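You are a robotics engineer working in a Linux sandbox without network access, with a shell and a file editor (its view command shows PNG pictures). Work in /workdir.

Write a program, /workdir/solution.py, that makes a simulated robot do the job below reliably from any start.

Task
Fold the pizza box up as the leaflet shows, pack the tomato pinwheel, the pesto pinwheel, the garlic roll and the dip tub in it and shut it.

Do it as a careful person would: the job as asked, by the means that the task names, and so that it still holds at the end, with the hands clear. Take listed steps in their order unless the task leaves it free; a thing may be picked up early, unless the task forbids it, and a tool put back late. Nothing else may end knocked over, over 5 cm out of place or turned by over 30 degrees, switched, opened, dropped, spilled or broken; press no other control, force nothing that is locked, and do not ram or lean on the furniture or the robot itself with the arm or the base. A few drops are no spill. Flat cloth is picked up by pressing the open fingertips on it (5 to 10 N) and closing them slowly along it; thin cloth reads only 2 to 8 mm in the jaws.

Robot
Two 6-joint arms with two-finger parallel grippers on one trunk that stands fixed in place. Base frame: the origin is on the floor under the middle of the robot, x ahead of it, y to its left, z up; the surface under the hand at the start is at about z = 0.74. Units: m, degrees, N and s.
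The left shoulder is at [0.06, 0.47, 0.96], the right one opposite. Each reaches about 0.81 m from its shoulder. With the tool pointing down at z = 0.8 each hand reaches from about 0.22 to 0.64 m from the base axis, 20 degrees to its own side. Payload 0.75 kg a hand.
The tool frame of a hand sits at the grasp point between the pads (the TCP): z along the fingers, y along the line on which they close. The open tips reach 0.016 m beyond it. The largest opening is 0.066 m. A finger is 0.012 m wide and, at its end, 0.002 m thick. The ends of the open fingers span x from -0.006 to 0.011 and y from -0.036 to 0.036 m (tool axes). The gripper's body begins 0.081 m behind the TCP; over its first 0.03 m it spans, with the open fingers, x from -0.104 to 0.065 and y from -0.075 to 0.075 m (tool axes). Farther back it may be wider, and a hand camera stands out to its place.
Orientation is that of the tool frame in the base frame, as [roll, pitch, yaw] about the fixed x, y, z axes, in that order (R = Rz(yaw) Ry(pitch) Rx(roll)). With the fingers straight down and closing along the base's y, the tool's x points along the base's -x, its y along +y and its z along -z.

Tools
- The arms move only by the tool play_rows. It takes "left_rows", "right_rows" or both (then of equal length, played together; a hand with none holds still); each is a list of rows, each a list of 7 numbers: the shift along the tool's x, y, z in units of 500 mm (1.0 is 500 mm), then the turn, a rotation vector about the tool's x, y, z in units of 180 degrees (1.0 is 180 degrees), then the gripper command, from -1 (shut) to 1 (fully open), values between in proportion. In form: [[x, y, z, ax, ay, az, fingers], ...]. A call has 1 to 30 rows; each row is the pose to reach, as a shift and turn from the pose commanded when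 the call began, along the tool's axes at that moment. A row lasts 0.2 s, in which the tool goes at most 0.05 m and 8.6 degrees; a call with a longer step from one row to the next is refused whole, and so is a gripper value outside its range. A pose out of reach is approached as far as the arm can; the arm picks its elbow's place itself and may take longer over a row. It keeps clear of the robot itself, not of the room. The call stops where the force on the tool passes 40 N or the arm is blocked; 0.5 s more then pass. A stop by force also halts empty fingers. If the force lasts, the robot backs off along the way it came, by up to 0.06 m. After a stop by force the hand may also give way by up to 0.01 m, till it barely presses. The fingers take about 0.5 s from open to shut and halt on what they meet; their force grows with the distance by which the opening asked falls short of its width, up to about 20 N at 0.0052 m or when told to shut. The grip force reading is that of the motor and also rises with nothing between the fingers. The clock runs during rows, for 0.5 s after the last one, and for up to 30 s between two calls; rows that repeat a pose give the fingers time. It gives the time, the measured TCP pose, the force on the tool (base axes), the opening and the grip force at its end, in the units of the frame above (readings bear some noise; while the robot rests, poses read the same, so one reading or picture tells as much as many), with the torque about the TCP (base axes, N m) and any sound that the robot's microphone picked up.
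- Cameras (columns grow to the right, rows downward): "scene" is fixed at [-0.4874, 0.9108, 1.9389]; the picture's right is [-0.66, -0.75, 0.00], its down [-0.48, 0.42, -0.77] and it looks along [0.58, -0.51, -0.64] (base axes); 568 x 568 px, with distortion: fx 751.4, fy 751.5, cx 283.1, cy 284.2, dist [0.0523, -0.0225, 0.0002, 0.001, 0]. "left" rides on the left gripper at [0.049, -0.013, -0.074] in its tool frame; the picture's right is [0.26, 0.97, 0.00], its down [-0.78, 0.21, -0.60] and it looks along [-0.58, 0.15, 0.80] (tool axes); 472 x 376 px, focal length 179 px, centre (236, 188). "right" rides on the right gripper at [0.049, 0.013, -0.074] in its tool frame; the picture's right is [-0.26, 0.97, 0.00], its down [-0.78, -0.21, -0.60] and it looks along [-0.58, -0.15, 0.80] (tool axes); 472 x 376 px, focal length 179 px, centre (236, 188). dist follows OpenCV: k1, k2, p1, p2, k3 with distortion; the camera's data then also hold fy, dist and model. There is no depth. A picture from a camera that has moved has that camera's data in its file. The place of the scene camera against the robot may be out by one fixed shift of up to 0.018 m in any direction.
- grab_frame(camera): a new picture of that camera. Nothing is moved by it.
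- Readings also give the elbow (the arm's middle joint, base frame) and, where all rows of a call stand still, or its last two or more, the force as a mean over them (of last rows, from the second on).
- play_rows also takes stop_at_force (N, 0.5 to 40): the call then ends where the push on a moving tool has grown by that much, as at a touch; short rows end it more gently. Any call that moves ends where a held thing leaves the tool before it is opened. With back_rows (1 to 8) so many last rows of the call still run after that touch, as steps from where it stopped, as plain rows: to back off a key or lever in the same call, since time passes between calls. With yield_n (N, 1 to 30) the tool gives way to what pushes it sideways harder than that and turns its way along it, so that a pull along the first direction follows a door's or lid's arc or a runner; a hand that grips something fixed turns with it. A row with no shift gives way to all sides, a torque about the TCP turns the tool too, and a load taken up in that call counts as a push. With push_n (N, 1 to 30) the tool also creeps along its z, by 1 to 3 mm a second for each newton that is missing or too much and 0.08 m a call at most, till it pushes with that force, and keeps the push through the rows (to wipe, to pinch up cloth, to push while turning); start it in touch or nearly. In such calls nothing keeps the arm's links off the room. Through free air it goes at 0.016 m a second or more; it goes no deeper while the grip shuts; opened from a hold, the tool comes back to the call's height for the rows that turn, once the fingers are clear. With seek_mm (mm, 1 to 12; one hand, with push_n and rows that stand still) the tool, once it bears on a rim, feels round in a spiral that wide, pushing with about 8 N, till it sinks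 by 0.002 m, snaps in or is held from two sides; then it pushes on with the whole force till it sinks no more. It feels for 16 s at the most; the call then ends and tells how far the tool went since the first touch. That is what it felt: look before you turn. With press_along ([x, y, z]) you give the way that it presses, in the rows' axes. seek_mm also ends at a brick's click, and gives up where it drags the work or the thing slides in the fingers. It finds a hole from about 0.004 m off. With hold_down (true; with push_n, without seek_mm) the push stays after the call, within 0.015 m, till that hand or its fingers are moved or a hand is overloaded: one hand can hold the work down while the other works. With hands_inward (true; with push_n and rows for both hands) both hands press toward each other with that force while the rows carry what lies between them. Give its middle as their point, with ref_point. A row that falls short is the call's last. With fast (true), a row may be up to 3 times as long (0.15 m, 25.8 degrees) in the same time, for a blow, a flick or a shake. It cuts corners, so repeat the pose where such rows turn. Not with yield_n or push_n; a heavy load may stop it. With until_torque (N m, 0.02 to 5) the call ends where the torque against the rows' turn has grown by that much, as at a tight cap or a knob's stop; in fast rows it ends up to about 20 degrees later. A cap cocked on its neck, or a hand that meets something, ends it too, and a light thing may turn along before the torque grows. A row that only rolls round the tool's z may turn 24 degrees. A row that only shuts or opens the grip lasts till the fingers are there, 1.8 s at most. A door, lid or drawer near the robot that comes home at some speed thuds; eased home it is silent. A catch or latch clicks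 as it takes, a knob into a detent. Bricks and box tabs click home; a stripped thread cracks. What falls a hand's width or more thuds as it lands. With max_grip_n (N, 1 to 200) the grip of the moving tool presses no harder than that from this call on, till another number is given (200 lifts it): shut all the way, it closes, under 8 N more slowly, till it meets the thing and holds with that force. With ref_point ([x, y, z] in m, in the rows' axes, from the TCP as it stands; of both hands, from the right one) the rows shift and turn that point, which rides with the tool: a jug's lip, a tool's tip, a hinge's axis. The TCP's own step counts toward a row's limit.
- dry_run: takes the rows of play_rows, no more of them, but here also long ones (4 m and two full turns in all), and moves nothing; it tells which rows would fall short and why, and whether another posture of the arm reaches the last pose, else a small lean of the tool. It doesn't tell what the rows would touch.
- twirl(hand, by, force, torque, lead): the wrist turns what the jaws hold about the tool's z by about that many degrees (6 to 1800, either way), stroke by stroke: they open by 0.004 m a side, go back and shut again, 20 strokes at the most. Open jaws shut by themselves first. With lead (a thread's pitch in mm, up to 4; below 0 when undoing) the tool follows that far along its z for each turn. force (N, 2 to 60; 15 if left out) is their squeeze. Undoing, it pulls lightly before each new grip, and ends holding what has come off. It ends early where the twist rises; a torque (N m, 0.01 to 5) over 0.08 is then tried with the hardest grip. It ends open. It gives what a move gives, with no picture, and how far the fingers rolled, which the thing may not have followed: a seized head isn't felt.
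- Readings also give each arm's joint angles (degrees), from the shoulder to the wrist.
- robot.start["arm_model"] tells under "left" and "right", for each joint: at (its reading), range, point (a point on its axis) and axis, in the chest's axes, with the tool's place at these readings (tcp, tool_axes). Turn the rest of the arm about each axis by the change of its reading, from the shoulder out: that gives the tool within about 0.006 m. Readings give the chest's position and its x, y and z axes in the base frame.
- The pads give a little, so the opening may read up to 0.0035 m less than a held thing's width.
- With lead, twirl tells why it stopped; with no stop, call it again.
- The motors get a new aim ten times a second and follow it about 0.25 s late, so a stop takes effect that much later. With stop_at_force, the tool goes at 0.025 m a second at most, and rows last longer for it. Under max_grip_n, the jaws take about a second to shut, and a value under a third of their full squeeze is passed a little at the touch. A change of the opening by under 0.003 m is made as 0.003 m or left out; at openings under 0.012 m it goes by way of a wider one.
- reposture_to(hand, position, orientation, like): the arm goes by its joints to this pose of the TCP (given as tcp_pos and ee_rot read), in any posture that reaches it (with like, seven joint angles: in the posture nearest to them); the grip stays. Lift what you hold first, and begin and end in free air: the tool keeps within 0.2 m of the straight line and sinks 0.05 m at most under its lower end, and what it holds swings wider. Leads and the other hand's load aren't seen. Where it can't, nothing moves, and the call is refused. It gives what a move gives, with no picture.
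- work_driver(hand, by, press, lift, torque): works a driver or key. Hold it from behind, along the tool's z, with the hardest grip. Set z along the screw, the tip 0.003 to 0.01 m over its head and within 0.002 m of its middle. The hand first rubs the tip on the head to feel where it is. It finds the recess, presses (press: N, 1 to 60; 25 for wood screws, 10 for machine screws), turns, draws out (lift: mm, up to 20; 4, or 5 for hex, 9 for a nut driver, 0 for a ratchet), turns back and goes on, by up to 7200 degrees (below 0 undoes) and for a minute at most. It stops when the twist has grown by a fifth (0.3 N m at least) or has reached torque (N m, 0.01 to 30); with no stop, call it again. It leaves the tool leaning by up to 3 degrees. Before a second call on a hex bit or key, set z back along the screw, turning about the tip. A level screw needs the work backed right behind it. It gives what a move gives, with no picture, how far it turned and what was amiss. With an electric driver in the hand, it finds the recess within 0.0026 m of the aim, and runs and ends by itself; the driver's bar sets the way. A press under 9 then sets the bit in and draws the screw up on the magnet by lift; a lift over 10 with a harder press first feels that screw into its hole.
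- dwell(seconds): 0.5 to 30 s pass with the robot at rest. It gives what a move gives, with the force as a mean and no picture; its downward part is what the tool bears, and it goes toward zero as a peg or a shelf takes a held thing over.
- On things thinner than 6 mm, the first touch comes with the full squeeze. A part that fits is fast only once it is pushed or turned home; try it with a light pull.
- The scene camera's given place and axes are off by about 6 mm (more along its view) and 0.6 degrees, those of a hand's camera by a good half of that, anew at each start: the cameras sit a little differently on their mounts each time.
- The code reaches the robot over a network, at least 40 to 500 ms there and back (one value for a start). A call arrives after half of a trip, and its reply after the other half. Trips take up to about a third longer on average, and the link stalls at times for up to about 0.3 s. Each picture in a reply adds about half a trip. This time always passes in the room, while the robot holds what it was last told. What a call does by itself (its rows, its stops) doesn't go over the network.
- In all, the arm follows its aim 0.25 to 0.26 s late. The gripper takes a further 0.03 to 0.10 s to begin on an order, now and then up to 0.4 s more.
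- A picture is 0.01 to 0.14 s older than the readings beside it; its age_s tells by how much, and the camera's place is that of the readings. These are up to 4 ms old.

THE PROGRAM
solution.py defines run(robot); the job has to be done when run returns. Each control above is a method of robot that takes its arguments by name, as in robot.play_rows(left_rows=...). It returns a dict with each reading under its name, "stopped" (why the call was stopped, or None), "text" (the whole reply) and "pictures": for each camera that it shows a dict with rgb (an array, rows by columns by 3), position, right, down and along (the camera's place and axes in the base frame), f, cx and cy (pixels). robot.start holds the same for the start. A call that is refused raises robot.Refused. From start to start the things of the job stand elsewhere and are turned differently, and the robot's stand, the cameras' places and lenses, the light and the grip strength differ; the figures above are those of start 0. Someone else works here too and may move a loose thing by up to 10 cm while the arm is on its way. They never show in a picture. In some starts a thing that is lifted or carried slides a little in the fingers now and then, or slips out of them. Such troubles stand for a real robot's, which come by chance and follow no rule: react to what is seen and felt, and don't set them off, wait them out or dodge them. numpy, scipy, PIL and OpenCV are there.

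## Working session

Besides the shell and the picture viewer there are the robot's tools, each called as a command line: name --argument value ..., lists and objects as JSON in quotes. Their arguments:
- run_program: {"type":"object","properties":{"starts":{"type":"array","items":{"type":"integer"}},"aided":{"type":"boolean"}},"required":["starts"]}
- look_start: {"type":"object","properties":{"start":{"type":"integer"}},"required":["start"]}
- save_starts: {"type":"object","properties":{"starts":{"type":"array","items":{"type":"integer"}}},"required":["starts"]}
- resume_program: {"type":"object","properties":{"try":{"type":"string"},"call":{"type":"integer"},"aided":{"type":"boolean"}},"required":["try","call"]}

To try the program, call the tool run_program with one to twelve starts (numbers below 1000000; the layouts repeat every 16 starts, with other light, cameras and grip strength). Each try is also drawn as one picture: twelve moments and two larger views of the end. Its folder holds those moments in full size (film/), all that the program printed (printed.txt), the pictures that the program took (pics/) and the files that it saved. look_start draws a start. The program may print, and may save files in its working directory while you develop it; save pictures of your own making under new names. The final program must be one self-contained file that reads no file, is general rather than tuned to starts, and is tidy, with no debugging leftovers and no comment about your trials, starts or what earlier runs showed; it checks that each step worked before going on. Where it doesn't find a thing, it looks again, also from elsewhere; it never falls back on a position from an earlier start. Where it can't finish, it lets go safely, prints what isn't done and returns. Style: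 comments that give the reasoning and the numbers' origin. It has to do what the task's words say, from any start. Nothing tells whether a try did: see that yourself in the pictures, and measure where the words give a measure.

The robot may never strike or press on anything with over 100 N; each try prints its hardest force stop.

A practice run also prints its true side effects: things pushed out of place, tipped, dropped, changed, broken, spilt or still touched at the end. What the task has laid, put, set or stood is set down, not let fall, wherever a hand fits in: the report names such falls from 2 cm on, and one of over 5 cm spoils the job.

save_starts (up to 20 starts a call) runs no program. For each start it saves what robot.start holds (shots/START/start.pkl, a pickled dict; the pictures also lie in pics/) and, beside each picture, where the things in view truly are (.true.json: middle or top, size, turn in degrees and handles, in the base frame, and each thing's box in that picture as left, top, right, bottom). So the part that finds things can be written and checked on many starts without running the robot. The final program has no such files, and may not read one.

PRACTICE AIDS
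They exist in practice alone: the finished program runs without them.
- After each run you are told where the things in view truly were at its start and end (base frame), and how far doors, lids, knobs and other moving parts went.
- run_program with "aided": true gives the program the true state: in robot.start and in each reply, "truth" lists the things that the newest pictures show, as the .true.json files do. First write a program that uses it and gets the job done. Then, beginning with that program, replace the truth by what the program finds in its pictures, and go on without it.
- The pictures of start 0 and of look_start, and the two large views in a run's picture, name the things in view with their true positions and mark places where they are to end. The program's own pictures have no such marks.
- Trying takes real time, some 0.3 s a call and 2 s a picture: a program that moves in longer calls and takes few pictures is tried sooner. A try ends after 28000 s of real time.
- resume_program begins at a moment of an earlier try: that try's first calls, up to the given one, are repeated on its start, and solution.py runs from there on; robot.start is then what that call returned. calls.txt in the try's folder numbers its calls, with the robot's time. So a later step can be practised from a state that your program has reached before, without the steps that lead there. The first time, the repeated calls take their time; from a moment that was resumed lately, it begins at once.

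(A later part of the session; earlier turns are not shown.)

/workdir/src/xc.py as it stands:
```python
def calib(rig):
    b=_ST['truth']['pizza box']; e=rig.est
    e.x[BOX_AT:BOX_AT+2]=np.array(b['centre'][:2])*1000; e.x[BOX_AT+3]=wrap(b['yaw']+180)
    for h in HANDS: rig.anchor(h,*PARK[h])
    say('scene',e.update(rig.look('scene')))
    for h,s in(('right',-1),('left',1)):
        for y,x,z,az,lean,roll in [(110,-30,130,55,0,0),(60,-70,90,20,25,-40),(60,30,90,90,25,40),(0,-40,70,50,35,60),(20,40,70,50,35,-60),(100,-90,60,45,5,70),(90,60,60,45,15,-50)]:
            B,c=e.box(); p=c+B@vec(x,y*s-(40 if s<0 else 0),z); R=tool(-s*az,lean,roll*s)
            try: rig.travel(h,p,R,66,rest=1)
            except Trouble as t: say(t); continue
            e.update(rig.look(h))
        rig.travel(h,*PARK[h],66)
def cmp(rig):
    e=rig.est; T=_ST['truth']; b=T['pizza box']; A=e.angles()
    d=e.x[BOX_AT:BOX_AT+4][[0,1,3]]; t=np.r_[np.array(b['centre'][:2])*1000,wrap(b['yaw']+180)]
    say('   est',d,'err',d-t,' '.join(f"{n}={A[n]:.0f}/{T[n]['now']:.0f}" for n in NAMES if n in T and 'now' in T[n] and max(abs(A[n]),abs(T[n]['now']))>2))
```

```bash
cd /workdir; ls; wc -l src/*.py; cat build.py; cat src/a_math.py src/b_box.py
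```

```text
build.py
cal.pkl
hull.npy
lib.py
mont.py
off.py
pics
runs
shots
solution.py
src
start0
t1.py
t2.py
t3.py
t4.py
t5.py
t6.py
t7.py
t8.py
t9.py
v
  142 src/a_math.py
  103 src/b_box.py
   44 src/base0.py
  193 src/c_est.py
  229 src/d_move.py
   60 src/dev.py
   20 src/e1.py
   20 src/e2.py
   13 src/e3.py
  346 src/e_job.py
   29 src/kin0.py
   72 src/vis0.py
   17 src/x1.py
   19 src/x2.py
   12 src/x3.py
   16 src/xc.py
 1335 total
#!/usr/bin/env python3
"""build.py EXP [run checkpoint] : dev solution.py from src/[a-z]_*.py + dev.py + src/EXP.py"""
import sys,glob,pickle,base64,zlib
s=''.join(open(f).read() for f in sorted(glob.glob('src/[a-y]_*.py')))
res=None
if len(sys.argv)>2:
    run=glob.glob(f'runs/{sys.argv[2]}*')[0]
    n,st=pickle.load(open(run+'/ck.pkl','rb'))[sys.argv[3]]; res=(n,base64.b64encode(zlib.compress(st)).decode(),sys.argv[3]); print('resume',run,n)
s+=f'RESUME={res!r}\n'+open('src/dev.py').read()+open('src/xc.py').read()+open(f'src/{sys.argv[1]}.py').read()
compile(s,'solution.py','exec'); open('solution.py','w').write(s)
from itertools import product

import cv2
import numpy as np
from scipy.ndimage import map_coordinates
from scipy.spatial.transform import Rotation

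# Lengths are millimetres and angles degrees throughout; only the calls to the robot use metres.
HANDS = ("left", "right")
UP = np.array([0.0, 0.0, 1.0])


def turn(vec):
    return cv2.Rodrigues(np.radians(np.asarray(vec, float)))[0]


def turn_vec(R):
    return Rotation.from_matrix(R).as_rotvec(degrees=True)


def Rx(a):
    return turn([a, 0, 0])


def Ry(a):
    return turn([0, a, 0])


def Rz(a):
    return turn([0, 0, a])


def vec(*a):
    return np.array(a, float)


def norm(v):
    return float(np.linalg.norm(v))


def unit(v):
    return np.asarray(v, float) / norm(v)


def cos(a):
    return np.cos(np.radians(a))


def sin(a):
    return np.sin(np.radians(a))


def atan2(y, x):
    return np.degrees(np.arctan2(y, x))


def wrap(a):
    return (a + 180) % 360 - 180


class Trouble(Exception):
    """A step did not come out as it should."""


# ---------------------------------------------------------------- the arm

# Link lengths from robot.start["arm_model"], with all joints turned back to zero.
UPPER = vec(59.55, 0, 300)
FORE = 300.0
WRIST_TO_TCP = 199.7
DOWN = np.diag([-1.0, 1.0, -1.0])
SHOULDER = {"left": vec(60, 470, 960), "right": vec(60, -470, 960)}


def forward(hand, q):
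    """TCP, tool axes and the six joints' axes and points."""
    s = SHOULDER[hand]
    R0 = Rz(q[0])
    elbow = s + R0 @ Ry(q[1]) @ UPPER
    R2 = R0 @ Ry(q[1] + q[2])
    wrist = elbow + R2[:, 2] * FORE
    R3 = R2 @ Rz(q[3])
    R = R3 @ Ry(q[4]) @ Rz(q[5])
    axes = np.array([UP, R0[:, 1], R0[:, 1], R2[:, 2], R3[:, 1], R[:, 2]])
    return wrist + R[:, 2] * WRIST_TO_TCP, R, axes, np.array([s, s, elbow, wrist, wrist, wrist])


def inverse(hand, p, R):
    """The joints for a tool pose (elbow up, wrist bent down), or None out of reach."""
    w = p - R[:, 2] * WRIST_TO_TCP - SHOULDER[hand]
    a, skew = norm(UPPER), atan2(UPPER[0], UPPER[2])
    c = (w @ w - a * a - FORE * FORE) / (2 * a * FORE)
    if c > 0.9995:
        return None
    bend = np.degrees(np.arccos(c))
    q0 = atan2(w[1], w[0])
    q1 = atan2(np.hypot(w[0], w[1]), w[2]) - atan2(FORE * sin(bend), a + FORE * c) - skew
    M = (Rz(q0) @ Ry(q1 + bend + skew)).T @ R
    q4 = np.degrees(np.arccos(np.clip(M[2, 2], -1, 1)))
    return vec(q0, q1, bend + skew, atan2(M[1, 2], M[0, 2]), q4, atan2(M[2, 1], -M[2, 0]))


def weight_torque(hand, q):
    """Rough torque of the arm's own weight on each joint (N m): three lumps, upper arm to hand."""
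    _, R, axes, at = forward(hand, q)
    torque = np.zeros(6)
    for last, kg, c in ((1, 0.8, 0.3 * at[1] + 0.7 * at[2]), (2, 0.75, 0.4 * at[2] + 0.6 * at[3]),
                        (5, 0.9, at[3] + 90 * R[:, 2] - 12 * R[:, 0])):
        arm = (c - at[:last + 1]) / 1000
        torque[:last + 1] += 9.81 * kg * (axes[:last + 1, 1] * arm[:, 0] - axes[:last + 1, 0] * arm[:, 1])
    return torque


def tool(azimuth, lean, roll=0.0):
    """Fingers leaning from straight down toward an azimuth; at roll 0 the camera is underneath."""
    return Rz(azimuth) @ Ry(-lean) @ DOWN @ Rz(roll)


def aimed(azimuth, lean, closing):
    """As tool(), rolled so that the tool's y lies as nearly as it can along `closing`."""
    z = tool(azimuth, lean)[:, 2]
    y = unit(closing - z * (z @ closing))
    return np.array([np.cross(y, z), y, z]).T


def balls(hand, q, gap):
    """The arm from the elbow on as spheres (x, y, z, radius); the first ten are the fingers."""
    p, R, _, at = forward(hand, q)
    lens = 13 if hand == "right" else -13
    local = [(x, s * (gap / 2 + y), z, r) for x, y, z, r in
             ((2.5, 2, 12, 5), (2, 5, 0, 9), (1, 9, -15, 13), (0, 12, -32, 18), (0, 15, -55, 24)) for s in (1, -1)]
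    local += [(0, y, -91, 25) for y in (-56, -28, 0, 28, 56)]
    local += [(50, lens, -82, 13), (-50, 0, -125, 16), (-88, 0, -116, 30), (-6, 0, -128, 32), (0, 0, -165, 28)]
    local = np.array(local, float)
    fore = [np.r_[at[3] + (at[2] - at[3]) * k / FORE, r] for k, r in ((0, 32), (50, 42), (95, 42), (150, 30), (210, 30))]
    return np.r_[np.c_[local[:, :3] @ R.T + p, local[:, 3]], fore]


def apart(a, b):
    return float((np.linalg.norm(a[:, None, :3] - b[:, :3], axis=2) - a[:, None, 3] - b[:, 3]).min())


# ---------------------------------------------------------------- the box

# Box frame: origin on the table under the middle of the base, +y toward the front wall, -y toward
# the lid, +x toward the side that is far from the robot. Outlines are those of the flat blank.
CARD = 3.0


def mirror(outline):
    return [(-x, y) for x, y in outline[::-1]]


def both(half):
    return half + mirror(half)


def blank():
    """name: (parent, a point of its crease, the crease's axis for folding inward, outline)."""
    panels = {
        "base": (None, (0, 0), (0, 0), both([(81.5, -86.5), (81.5, 86.5)])),
        "front": ("base", (0, 86.5), (1, 0), both([(81.6, 86.5), (81.6, 136.5)])),
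        "top": ("front", (0, 136.5), (1, 0), both([(78, 136.5), (78, 143.6)])),
        "inner": ("top", (0, 143.6), (1, 0),
                  both([(78, 143.6), (75.5, 192), (62, 192), (60, 195), (29, 195), (27, 192)])),
        "back": ("base", (0, -86.5), (-1, 0), both([(81.4, -136.6), (81.4, -86.5)])),
        "lid": ("back", (0, -136.6), (-1, 0), both([(77.2, -299), (77.3, -136.6)])),
        "flap": ("lid", (0, -299), (-1, 0), both([(60, -340.3), (71, -299)])),
    }
    for s, side in ((1, "far"), (-1, "near")):
        f = (lambda outline: outline) if s > 0 else mirror
        panels[side] = ("base", (81.5 * s, 0), (0, -s),
                        f([(81.5, -83.3), (131.5, -83.3), (131.5, 83.3), (81.5, 83.3)]))
        panels[side + " front ear"] = (side, (0, 83.3), (1, 0), f(
            [(84.9, 83.3), (129.7, 83.3), (129.7, 123.8), (119, 142.4), (84.9, 142.4)]))
        panels[side + " back ear"] = (side, (0, -83.3), (-1, 0), f(
            [(84.9, -139.4), (119.2, -139.4), (129.7, -120), (129.7, -83.3), (84.9, -83.3)]))
        panels[side + " wing"] = ("lid", (77.3 * s, 0), (0, -s), f(
            [(77.3, -291), (117.9, -275.5), (118, -188), (109.8, -169.3), (101.4, -156.6),
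             (93.5, -148.6), (86, -143.3), (77.3, -141.8)]))
    return {k: (v[0], vec(*v[1], CARD / 2), vec(*v[2], 0), np.array(v[3], float)) for k, v in panels.items()}


PANELS = blank()
NAMES = list(PANELS)
PANEL_BLOCK = {k: (np.r_[v[3].min(0), 0], np.r_[v[3].max(0), CARD]) for k, v in PANELS.items()}
SLOT = [(26.8, 77), (26.8, 81.5), (63.2, 81.5), (63.2, 77)]


def inside(outline, p):
    a, b = outline[:, None], np.roll(outline, -1, 0)[:, None]
    across = (a[..., 1] > p[:, 1]) != (b[..., 1] > p[:, 1])
    x = a[..., 0] + (b[..., 0] - a[..., 0]) * (p[:, 1] - a[..., 1]) / (b[..., 1] - a[..., 1] + 1e-9)
    return (across & (p[:, 0] < x)).sum(0) % 2 == 1


def edge_samples():
    """Points every 4 mm along the panels' rims: panel, place, outward normal, the panel beyond a crease."""
    rims = [(n, PANELS[n][3]) for n in NAMES] + [("base", np.array(s)) for s in (SLOT, mirror(SLOT))]
    panel, place, normal, beyond = [], [], [], []
    for name, outline in rims:
        for a, b in zip(outline, np.roll(outline, -1, 0)):
            length = norm(b - a)
            if length < 4:
                continue
            count, t = max(1, int(length / 4)), (b - a) / length
            p = a + np.outer(1.5 + (np.arange(count) + 0.5) / count * (length - 3), t)
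            n = vec(t[1], -t[0])
            other = np.full(count, -1)
            for k, m in enumerate(NAMES):
                if m != name:
                    other[inside(PANELS[m][3], p + n)] = k
            panel += [NAMES.index(name)] * count
            place += list(p)
            normal += [n] * count
            beyond += list(other)
    return np.array(panel), np.array(place), np.array(normal), np.array(beyond)


EDGE_PANEL, EDGE_PLACE, EDGE_NORMAL, EDGE_BEYOND = edge_samples()


def ancestry():
    moves = np.zeros((len(NAMES), len(NAMES)), bool)
    for i, name in enumerate(NAMES):
        while name != "base":
            moves[i, NAMES.index(name)] = True
            name = PANELS[name][0]
    return moves


MOVED_BY = ancestry()


def fold(angles, R=np.eye(3), t=np.zeros(3)):
    """For each panel the map (R, t) from the flat blank to its folded place."""
    out = {"base": (R, t)}
    for name, (parent, pivot, axis, _) in PANELS.items():
        if parent:
            Rp, tp = out[parent]
            Q = turn(axis * angles.get(name, 0.0))
            out[name] = (Rp @ Q, tp + Rp @ (pivot - Q @ pivot))
    return out
```

```bash
cd /workdir; cat src/c_est.py src/d_move.py
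```

```text
# ---------------------------------------------------------------- seeing


class Camera:
    """A picture with the place it was taken from."""

    def __init__(self, name, pic, q=None):
        self.name, self.q, self.rgb = name, q, np.asarray(pic["rgb"])
        self.given = (np.array(pic["position"]) * 1000, np.array([pic["right"], pic["down"], pic["along"]]).T)
        self.p, self.R = self.given
        self.f = vec(pic["f"], pic.get("fy", pic["f"]))
        self.centre = vec(pic["cx"], pic["cy"]) - 0.5
        self.dist = np.array(pic["dist"]) if "dist" in pic else None
        im = self.rgb.astype(np.float32)
        self.light = cv2.GaussianBlur(im.mean(2), (0, 0), 0.7)
        # Card is far redder than it is blue; the table, the leaflet and the robot are grey.
        self.brown = cv2.GaussianBlur(im[..., 0] - im[..., 2], (0, 0), 0.7)

    def project(self, P):
        Q = (P - self.p) @ self.R
        x = Q[..., :2] / np.maximum(Q[..., 2:], 1.0)
        if self.dist is not None:
            k1, k2, p1, p2, k3 = self.dist
            r2, a, b = np.minimum((x * x).sum(-1, keepdims=True), 1), x[..., :1], x[..., 1:]
            x = x * (1 + r2 * (k1 + r2 * (k2 + r2 * k3))) + np.concatenate(
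                [2 * p1 * a * b + p2 * (r2 + 2 * a * a), p1 * (r2 + 2 * b * b) + 2 * p2 * a * b], -1)
        return x * self.f + self.centre

    def sample(self, image, u, outside=np.nan):
        return map_coordinates(image, [u[..., 1], u[..., 0]], order=1, cval=outside)


# Layout of the estimate: for each arm 6 joint offsets, 2 flexes under weight and the camera's seat
# (shift, turn); the scene camera's seat; the box's x, y, table height and yaw; one angle a crease.
ARM_AT = {"left": 0, "right": 14}
SCENE_AT, BOX_AT, CREASE_AT = 28, 34, 38
STATE = CREASE_AT + len(NAMES)


class Estimate:
    """All that is only known from pictures, as one Gaussian, updated picture by picture."""

    def __init__(self):
        arm = [0.7, 0.5, 0.5, 2.0, 0.7, 4.0, 0.05, 0.1, 2.2, 2.2, 2.2, 0.4, 0.4, 0.4]
        spread = vec(*arm, *arm, 12, 12, 12, 0.7, 0.7, 0.7, 20, 20, 0.5, 4, *[0.02] * len(NAMES))
        self.x, self.C = np.zeros(STATE), np.diag(spread ** 2)
        self.x[BOX_AT + 2] = 740

    def joint_error(self, hand, q, x=None):
        x = (self.x if x is None else x)[ARM_AT[hand]:]
        return x[:6] + vec(0, x[6], x[7], 0, 0, 0) * weight_torque(hand, q)

    def box(self, x=None):
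        x = self.x if x is None else x
        return Rz(x[BOX_AT + 3]), x[BOX_AT:BOX_AT + 3].copy()

    def angles(self, x=None):
        return dict(zip(NAMES, (self.x if x is None else x)[CREASE_AT:STATE]))

    def panels(self, x=None):
        return fold(self.angles(x), *self.box(x))

    def reset(self, i, value, spread):
        self.x[i] = value
        self.C[i, :] = self.C[:, i] = 0
        self.C[i, i] = spread ** 2

    def expect(self, name, angle, spread):
        self.reset(CREASE_AT + NAMES.index(name), angle, spread)

    def shaken(self, shift, yaw):
        for i, s in ((0, shift), (1, shift), (3, yaw)):
            self.C[BOX_AT + i, BOX_AT + i] += s * s

    def seat(self, cam, x):
        """Put the camera where x says (x[STATE:] is this picture's own small error).

        Returns the screws (index, turn axis, point, shift) by which the entries of x move it."""
        p, R = cam.given
        eye, none = np.eye(3), np.zeros(3)
        if cam.name == "scene":
            i, pivot, frame, screws = SCENE_AT, p, eye, []
        else:
            a = ARM_AT[cam.name]
            p0, R0 = forward(cam.name, cam.q)[:2]
            pivot, frame, axes, at = forward(cam.name, cam.q + self.joint_error(cam.name, cam.q, x))
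            p, R, i = pivot + frame @ R0.T @ (p - p0), frame @ R0.T @ R, a + 8
            load = weight_torque(cam.name, cam.q)
            screws = [(a + j, axes[j], at[j], none) for j in range(6)]
            screws += [(a + 5 + j, axes[j] * load[j], at[j], none) for j in (1, 2)]
        for first, axes in ((i, frame), (STATE, eye)):
            p, R = p + axes @ x[first:first + 3], turn(axes @ x[first + 3:first + 6]) @ R
            screws += [(first + j, none, p, axes[:, j]) for j in range(3)]
            screws += [(first + 3 + j, axes[:, j], p, none) for j in range(3)]
        cam.p, cam.R = p, R
        return screws

    def place(self, cam):
        self.seat(cam, np.r_[self.x, np.zeros(6)])
        return cam

    def rims(self, cam, x):
        """The rim samples on the faces that look toward the camera: places and outward normals."""
        panels = self.panels(x)
        P, N = np.zeros((len(EDGE_PANEL), 3)), np.zeros((len(EDGE_PANEL), 3))
        facing = np.zeros(len(EDGE_PANEL))
        for k, name in enumerate(NAMES):
            R, t = panels[name]
            m = EDGE_PANEL == k
            mid = EDGE_PLACE[m] @ R[:, :2].T + R[:, 2] * CARD / 2 + t
            facing[m] = (cam.p - mid) @ R[:, 2] / np.linalg.norm(cam.p - mid, axis=1)
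            P[m] = mid + np.outer(np.sign(facing[m]), R[:, 2] * CARD / 2)
            N[m] = EDGE_NORMAL[m] @ R[:, :2].T
        return panels, P, N, facing

    @staticmethod
    def crossings(cam, panels, P):
        """For the sight line to each point: is card in front of it, is card behind it?"""
        ray = P - cam.p
        depth = np.linalg.norm(ray, axis=1)
        before, behind = np.zeros(len(P), bool), np.zeros(len(P), bool)
        for name, (R, t) in panels.items():
            o, d = (cam.p - t) @ R, ray @ R
            s = (CARD / 2 - o[2]) / np.where(abs(d[:, 2]) < 1e-6, 1e-6, d[:, 2])
            hit = (s > 0) & inside(PANELS[name][3], o[:2] + s[:, None] * d[:, :2])
            before |= hit & (s * depth < depth - 2)
            behind |= hit & (s * depth >= depth - 2)
        return before, behind

    def update(self, cam, hidden=None, rounds=7):
        """Pull the estimate onto the card's edges in a picture. Returns (matched, expected) samples."""
        own = [0.2] * 3 + [0.01] * 3 if cam.name == "scene" else [0.7] * 3 + [0.15] * 3
        prior = np.r_[self.x, np.zeros(6)]
        C = np.zeros((STATE + 6, STATE + 6))
        C[:STATE, :STATE], C[STATE:, STATE:] = self.C, np.diag(vec(*own) ** 2)
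        info, x, wide = np.linalg.inv(C), prior.copy(), C
        level = np.percentile(cam.brown, 92)
        robot = cv2.dilate((cv2.blur(cam.light, (7, 7)) < 48).astype(np.float32), np.ones((5, 5)))
        for k in range(rounds):
            screws = self.seat(cam, x)
            panels, P, N, facing = self.rims(cam, x)
            u = cam.project(P)
            ok = (EDGE_BEYOND < 0) & ((P - cam.p) @ cam.R[:, 2] > 25) & (abs(facing) > 0.12)
            ok &= cam.sample(robot, u, 1) == 0
            i = np.flatnonzero(ok)
            before, behind = self.crossings(cam, panels, P[i] + N[i] * 1.5)
            i = i[~before & ~behind]
            P, N, u = P[i], N[i], u[i]
            if len(i) < 8:
                return 0, len(i)
            D = np.stack([cam.project(P + e * 0.1) - u for e in np.eye(3)], -1) * 10
            tangent = np.cross(np.array([panels[n][0][:, 2] for n in NAMES])[EDGE_PANEL[i]], N)
            n = np.einsum("nij,nj->ni", D, tangent)[:, ::-1] * [1, -1]
            n /= np.linalg.norm(n, axis=1)[:, None] + 1e-9
            n *= np.sign(np.einsum("ni,nij,nj->n", n, D, N))[:, None]
            g = np.einsum("ni,nij->nj", n, D)
            J = np.zeros((len(i), STATE + 6))
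            swing = lambda axis, at: (g * np.cross(np.radians(axis), P - at)).sum(1)
            for j, axis, at, shift in screws:
                J[:, j] = -swing(axis, at) - g @ shift
            J[:, BOX_AT:BOX_AT + 3] = g
            J[:, BOX_AT + 3] = swing(UP, x[BOX_AT:BOX_AT + 3])
            for j, name in enumerate(NAMES):
                R, t = panels[name]
                J[:, CREASE_AT + j] = swing(R @ PANELS[name][2], R @ PANELS[name][1] + t) * MOVED_BY[EDGE_PANEL[i], j]
            # Search as far as the doubt that is left; it is narrowed from round to round.
            reach = np.clip(2.5 * np.sqrt(((J @ wide) * J).sum(1)), 2.5, 30)
            s = np.arange(-np.ceil(reach.max()) - 1.5, np.ceil(reach.max()) + 1.6, 0.5)
            line = u[:, None] + s[:, None] * n[:, None]
            profile = cam.sample(cam.brown, line)
            fall, s = np.nan_to_num(profile[:, :-4] - profile[:, 4:]), s[2:-2]
            fall[cam.sample(robot, line[:, 2:-2], 1) > 0] = 0
            best = np.argmax(fall * np.exp(-0.4 * (s / reach[:, None]) ** 2) * (abs(s) <= reach[:, None]), 1)
            best, row = np.clip(best, 1, len(s) - 2), np.arange(len(i))
            a, b, c = fall[row, best - 1], fall[row, best], fall[row, best + 1]
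            miss = s[best] + 0.5 * np.clip((a - c) / (2 * np.minimum(a - 2 * b + c, -1e-6)), -1, 1)
            found = (b > 0.2 * level) & (a > 0) & (c > 0)
            step, scale = np.zeros(STATE + 6), np.maximum(0.6, reach / 5)
            for _ in range(5):
                # Neighbouring samples share their errors, so four of them count as one.
                w = found / (1 + ((miss - J @ step) / scale) ** 2) ** 1.5 / scale ** 2 / 4
                H = info + J.T @ (J * w[:, None])
                step = np.linalg.solve(H, J.T @ (w * miss) + info @ (prior - x))
            x = x + step
            post = np.linalg.inv(H)
            wide = post + C * 0.3 ** (k + 1)
        good = found & (abs(miss - J @ step) < 1.2)
        self.seat(cam, x)
        self.x, self.C = x[:STATE], (post + post.T)[:STATE, :STATE] / 2
        cam.fit = (u, miss[:, None] * n + u, found, good, i)
        return int(good.sum()), len(i)


# ---------------------------------------------------------------- moving

# Where a joint comes to rest against its command (degrees), after rising and after falling:
# a fixed part plus a part per N m of the arm's weight. Measured on slow steps in free air.
TRAIL_RISING = (vec(-0.18, -0.27, -0.49, -0.15, -0.25, -0.1), vec(0, 0.061, 0.11, 0, 0.27, 0))
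TRAIL_FALLING = (vec(0.17, 0.62, 0.21, 0.15, 0.19, 0.1), vec(0, 0.242, 0.167, 0, 0.27, 0))
# The middle of the line between the two fingertips, in tool axes.
TIP = vec(2.5, 0, 16)
OPEN = 66.0
# The joints' servo stiffness (N m a degree) and the range that they may be sent to.
STIFFNESS = vec(2.5, 4.6, 4.0, 1.4, 0.65, 0.2)
LOWEST, HIGHEST = vec(-170, -100, 14, -170, 4, -170), vec(170, 69, 170, 170, 120, 170)


OTHER = {"left": "right", "right": "left"}
PARK = {"left": (vec(330, 400, 980), tool(-10, 10)), "right": (vec(330, -400, 980), tool(10, 10))}


class Arm:
    def __init__(self, hand, reading, estimate):
        self.hand, self.est = hand, estimate
        self.read(reading)
        self.gap = OPEN
        self.lose_command()

    def lose_command(self):
        """At the start and after a stop the last command is known only from where the arm has sagged to."""
        self.goal, self.way, self.adrift = self.q.copy(), np.zeros(6), True
        self.sent = forward(self.hand, self.q - self.trail(self.q))[:2]
        self.relax()

    def read(self, r):
        h = self.hand
        p, R = np.array(r[h + "_tcp_pos"]) * 1000, Rotation.from_euler("xyz", r[h + "_ee_rot"], degrees=True)
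        self.q = inverse(h, p, R.as_matrix())
        if self.q is None:
            self.q = np.delete(r[h + "_joint angles"], 2) * (vec(-1, 1, 1, -1, 1, -1) if h == "left" else 1)
        self.force, self.width = np.array(r[h + "_force"]), r[h + "_grip_width"] * 1000

    def trail(self, q):
        load = weight_torque(self.hand, q)
        rising, falling = (a + b * load for a, b in (TRAIL_RISING, TRAIL_FALLING))
        return (rising * (1 + self.way) + falling * (1 - self.way)) / 2

    def pose(self, q=None):
        """Where the fingertips truly are, and the tool's true axes."""
        q = self.q if q is None else q
        p, R = forward(self.hand, q + self.est.joint_error(self.hand, q))[:2]
        return p + R @ TIP, R

    def aim(self):
        return self.pose(self.goal)

    def reaches(self, p, R):
        q = inverse(self.hand, p - R @ TIP, R)
        return q is not None and (q >= LOWEST).all() and (q <= HIGHEST).all()

    def joints_for(self, p, R):
        q = inverse(self.hand, p - R @ TIP, R)
        if not self.reaches(p, R):
            raise Trouble(f"the {self.hand} arm can't reach {np.round(p)} {q}")
        return q - self.est.joint_error(self.hand, q)

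    def relax(self):
        self.push, self.trim = np.zeros(3), np.zeros(6)

    def lever(self, q):
        """Joint torques (N m) for each newton at the fingertips."""
        p, R, axes, at = forward(self.hand, q)
        return np.cross(axes, p + R @ TIP - at) / 1000

    def command(self, q):
        """The pose to send so that the joints come to rest at q, given the way each one turns."""
        self.way = np.clip(self.way + (q - self.goal) / 0.06, -1, 1)
        self.goal = q
        return forward(self.hand, q - self.trail(q) + self.trim + self.lever(q) @ self.push / STIFFNESS)[:2]


class Rig:
    """The robot with both arms steered by true fingertip poses."""

    def __init__(self, robot):
        self.robot, self.est = robot, Estimate()
        self.arm = {h: Arm(h, robot.start, self.est) for h in HANDS}
        self.blocks = {"table": ((265, -900, 0), (2000, 900, 740)), "stand": ((-900, -900, 0), (180, 900, 838)),
                       "leaflet": ((640, -240, 0), (900, 240, 1050)), "food": ((290, 185, 0), (700, 420, 783))}

    def took(self, reply):
        self.reply = reply
        for arm in self.arm.values():
            arm.read(reply)

    def anchor(self, hand, p, R):
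        """Rows are relative to the last command, so set that once by an absolute move."""
        arm = self.arm[hand]
        arm.goal, arm.trim = arm.q, np.zeros(6)
        p, R = arm.sent = arm.command(arm.joints_for(p, R))
        self.took(self.robot.reposture_to(hand=hand, position=(p / 1000).tolist(),
                                          orientation=Rotation.from_matrix(R).as_euler("xyz", degrees=True).tolist()))

    def play(self, tracks, **options):
        """tracks: for each hand a list of (joints, gap), one a row. Returns why it stopped, or None."""
        count = max(len(t) for t in tracks.values())
        poses = {h: [self.arm[h].sent + (self.arm[h].gap,)] for h in tracks}
        for k in range(count):
            new = {}
            for h, track in tracks.items():
                q, gap, *push = track[min(k, len(track) - 1)]
                self.arm[h].push = push[0] if push else self.arm[h].push
                new[h] = self.arm[h].command(q) + (gap,)
            # The limits of a row are 50 mm and 8.6 degrees.
            parts = int(np.ceil(max(1, *(max(norm(new[h][0] - poses[h][-1][0]) / 48,
                                             norm(turn_vec(poses[h][-1][1].T @ new[h][1])) / 8.3) for h in tracks))))
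            for h, (p, R, gap) in new.items():
                p0, R0, _ = poses[h][-1]
                w = turn_vec(R0.T @ R)
                poses[h] += [(p0 + (p - p0) * j / parts, R0 @ turn(w * j / parts), gap) for j in range(1, parts + 1)]
        first, total = 1, len(poses[h])
        while first < total:
            rows = {}
            for h in tracks:
                arm, part = self.arm[h], poses[h][first:first + 30]
                p0, R0 = arm.sent
                rows[h + "_rows"] = [np.r_[R0.T @ (p - p0) / 500, turn_vec(R0.T @ R) / 180,
                                           np.clip(2 * gap / OPEN - 1, -1, 1)].tolist() for p, R, gap in part]
                arm.sent, arm.gap = part[-1][:2], part[-1][2]
            self.took(self.robot.play_rows(**rows, **options))
            stopped = self.reply["stopped"]
            if stopped:
                for h in tracks:
                    self.arm[h].lose_command()
            short = [k + ": " + str(v) for k, v in self.reply.items() if "out of reach" in k]
            if stopped or short:
                raise Trouble(stopped or short[0])
            first += 30

    def track(self, hand, points, step):
        """Rows along straight lines through (tip, axes[, gap[, push]]) points, `step` mm a row."""
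        arm = self.arm[hand]
        (p0, R0), gap0, push0, rows = arm.aim(), arm.gap, arm.push, []
        for point in points:
            p, R, gap, push = tuple(point) + (gap0, push0)[len(point) - 2:]
            w = turn_vec(R0.T @ R)
            n = int(np.ceil(max(norm(p - p0) / step, norm(w) / min(7.0, step * 0.6), abs(gap - gap0) / (2 * step),
                                norm(push - push0) / 6, 1e-3)))
            for k in np.arange(1, n + 1) / n:
                rows.append((arm.joints_for(p0 + (p - p0) * k, R0 @ turn(w * k)), gap0 + (gap - gap0) * k,
                             push0 + (push - push0) * k))
            p0, R0, gap0, push0 = p, R, gap, push
        if step < 8:
            # Take up the joints' friction before the tips have anywhere to go.
            lead = rows[0][0] - arm.goal
            rows.insert(0, (arm.goal + np.clip(lead, -0.12, 0.12), arm.gap))
        return rows

    def move(self, step=35.0, rest=0, options={}, **paths):
        tracks = {h: self.track(h, path, step) for h, path in paths.items()}
        return self.play({h: t + t[-1:] * rest for h, t in tracks.items()}, **options)

    def distances(self, spheres):
        """How far some spheres are from the furniture, the food and the box."""
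        p, r = spheres[:, :3], spheres[:, 3]
        to_block = lambda p, lo, hi: (np.linalg.norm(p - np.clip(p, lo, hi), axis=1) - r).min()
        far = {name: to_block(p, lo, hi) for name, (lo, hi) in self.blocks.items()}
        far["box"] = min(to_block((p - t) @ R, *PANEL_BLOCK[name]) for name, (R, t) in self.shape.items())
        return far

    def room(self, hand, q, gap):
        mine, other = balls(hand, q + self.est.joint_error(hand, q), gap), self.arm[OTHER[hand]]
        return dict(self.distances(mine), arm=apart(mine, balls(other.hand, other.goal, other.gap)))

    def route(self, hand, q1, gap):
        """Joint rows through free air: straight in the joints if that is clear, else over the top."""
        arm = self.arm[hand]
        self.shape = self.est.panels()
        widest = max(gap, arm.gap)
        free = lambda q: min(self.room(hand, q, widest).values())

        def raised(q, by):
            p, R = arm.pose(q)
            back = unit((SHOULDER[hand] - p) * [1, 1, 0])
            for share in (0, 0.3, 0.6, 1):
                if arm.reaches(p + by * (UP + share * back), R):
                    return arm.joints_for(p + by * (UP + share * back), R)
            return q

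        def rows(*stops):
            out = []
            for a, b in zip(stops, stops[1:]):
                n = int(np.ceil(max(abs(b - a) / vec(3, 3, 3.5, 6, 6, 7)) + 1e-6))
                out += [a + (b - a) * k / n for k in range(1, n + 1)]
            return out

        q0, home = arm.goal, arm.joints_for(*PARK[hand])
        enough = min(15, free(q0) - 1, free(q1) - 1)
        ways = [(), *[(raised(q0, by), raised(q1, by)) for by in (30, 70, 120)]]
        ways += [(ways[2][0], home, ways[2][1]), (ways[3][0], home, ways[3][1])]
        best = None
        for way in ways:
            track = rows(q0, *way, q1)
            least = min(map(free, track))
            if best is None or least > best[0]:
                best = least, track
            if least >= enough:
                break
        if best[0] < min(enough, 0) - 3:
            raise Trouble(f"the {hand} hand has no free way")
        return best[1]

    def travel(self, hand, p, R, gap, rest=0):
        track = self.route(hand, self.arm[hand].joints_for(p, R), gap)
        self.play({hand: [(q, gap) for q in track + track[-1:] * rest]})

    def settle(self, hand, within=1.5, most=12.0, tries=3):
        """Make up for the give of the joints under load, by at most `most` mm."""
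        arm = self.arm[hand]
        for _ in range(tries):
            miss = norm(arm.aim()[0] - arm.pose()[0])
            if miss < within or most <= 0:
                break
            arm.trim = arm.trim + (arm.goal - arm.q) * min(0.9, most / miss)
            most -= 0.9 * miss
            self.play({hand: [(arm.goal, arm.gap)] * 2})

    def look(self, name):
        pic = self.robot.grab_frame(camera=name)["pictures"][name]
        return self.est.place(Camera(name, pic, self.arm[name].q if name in HANDS else None))
```

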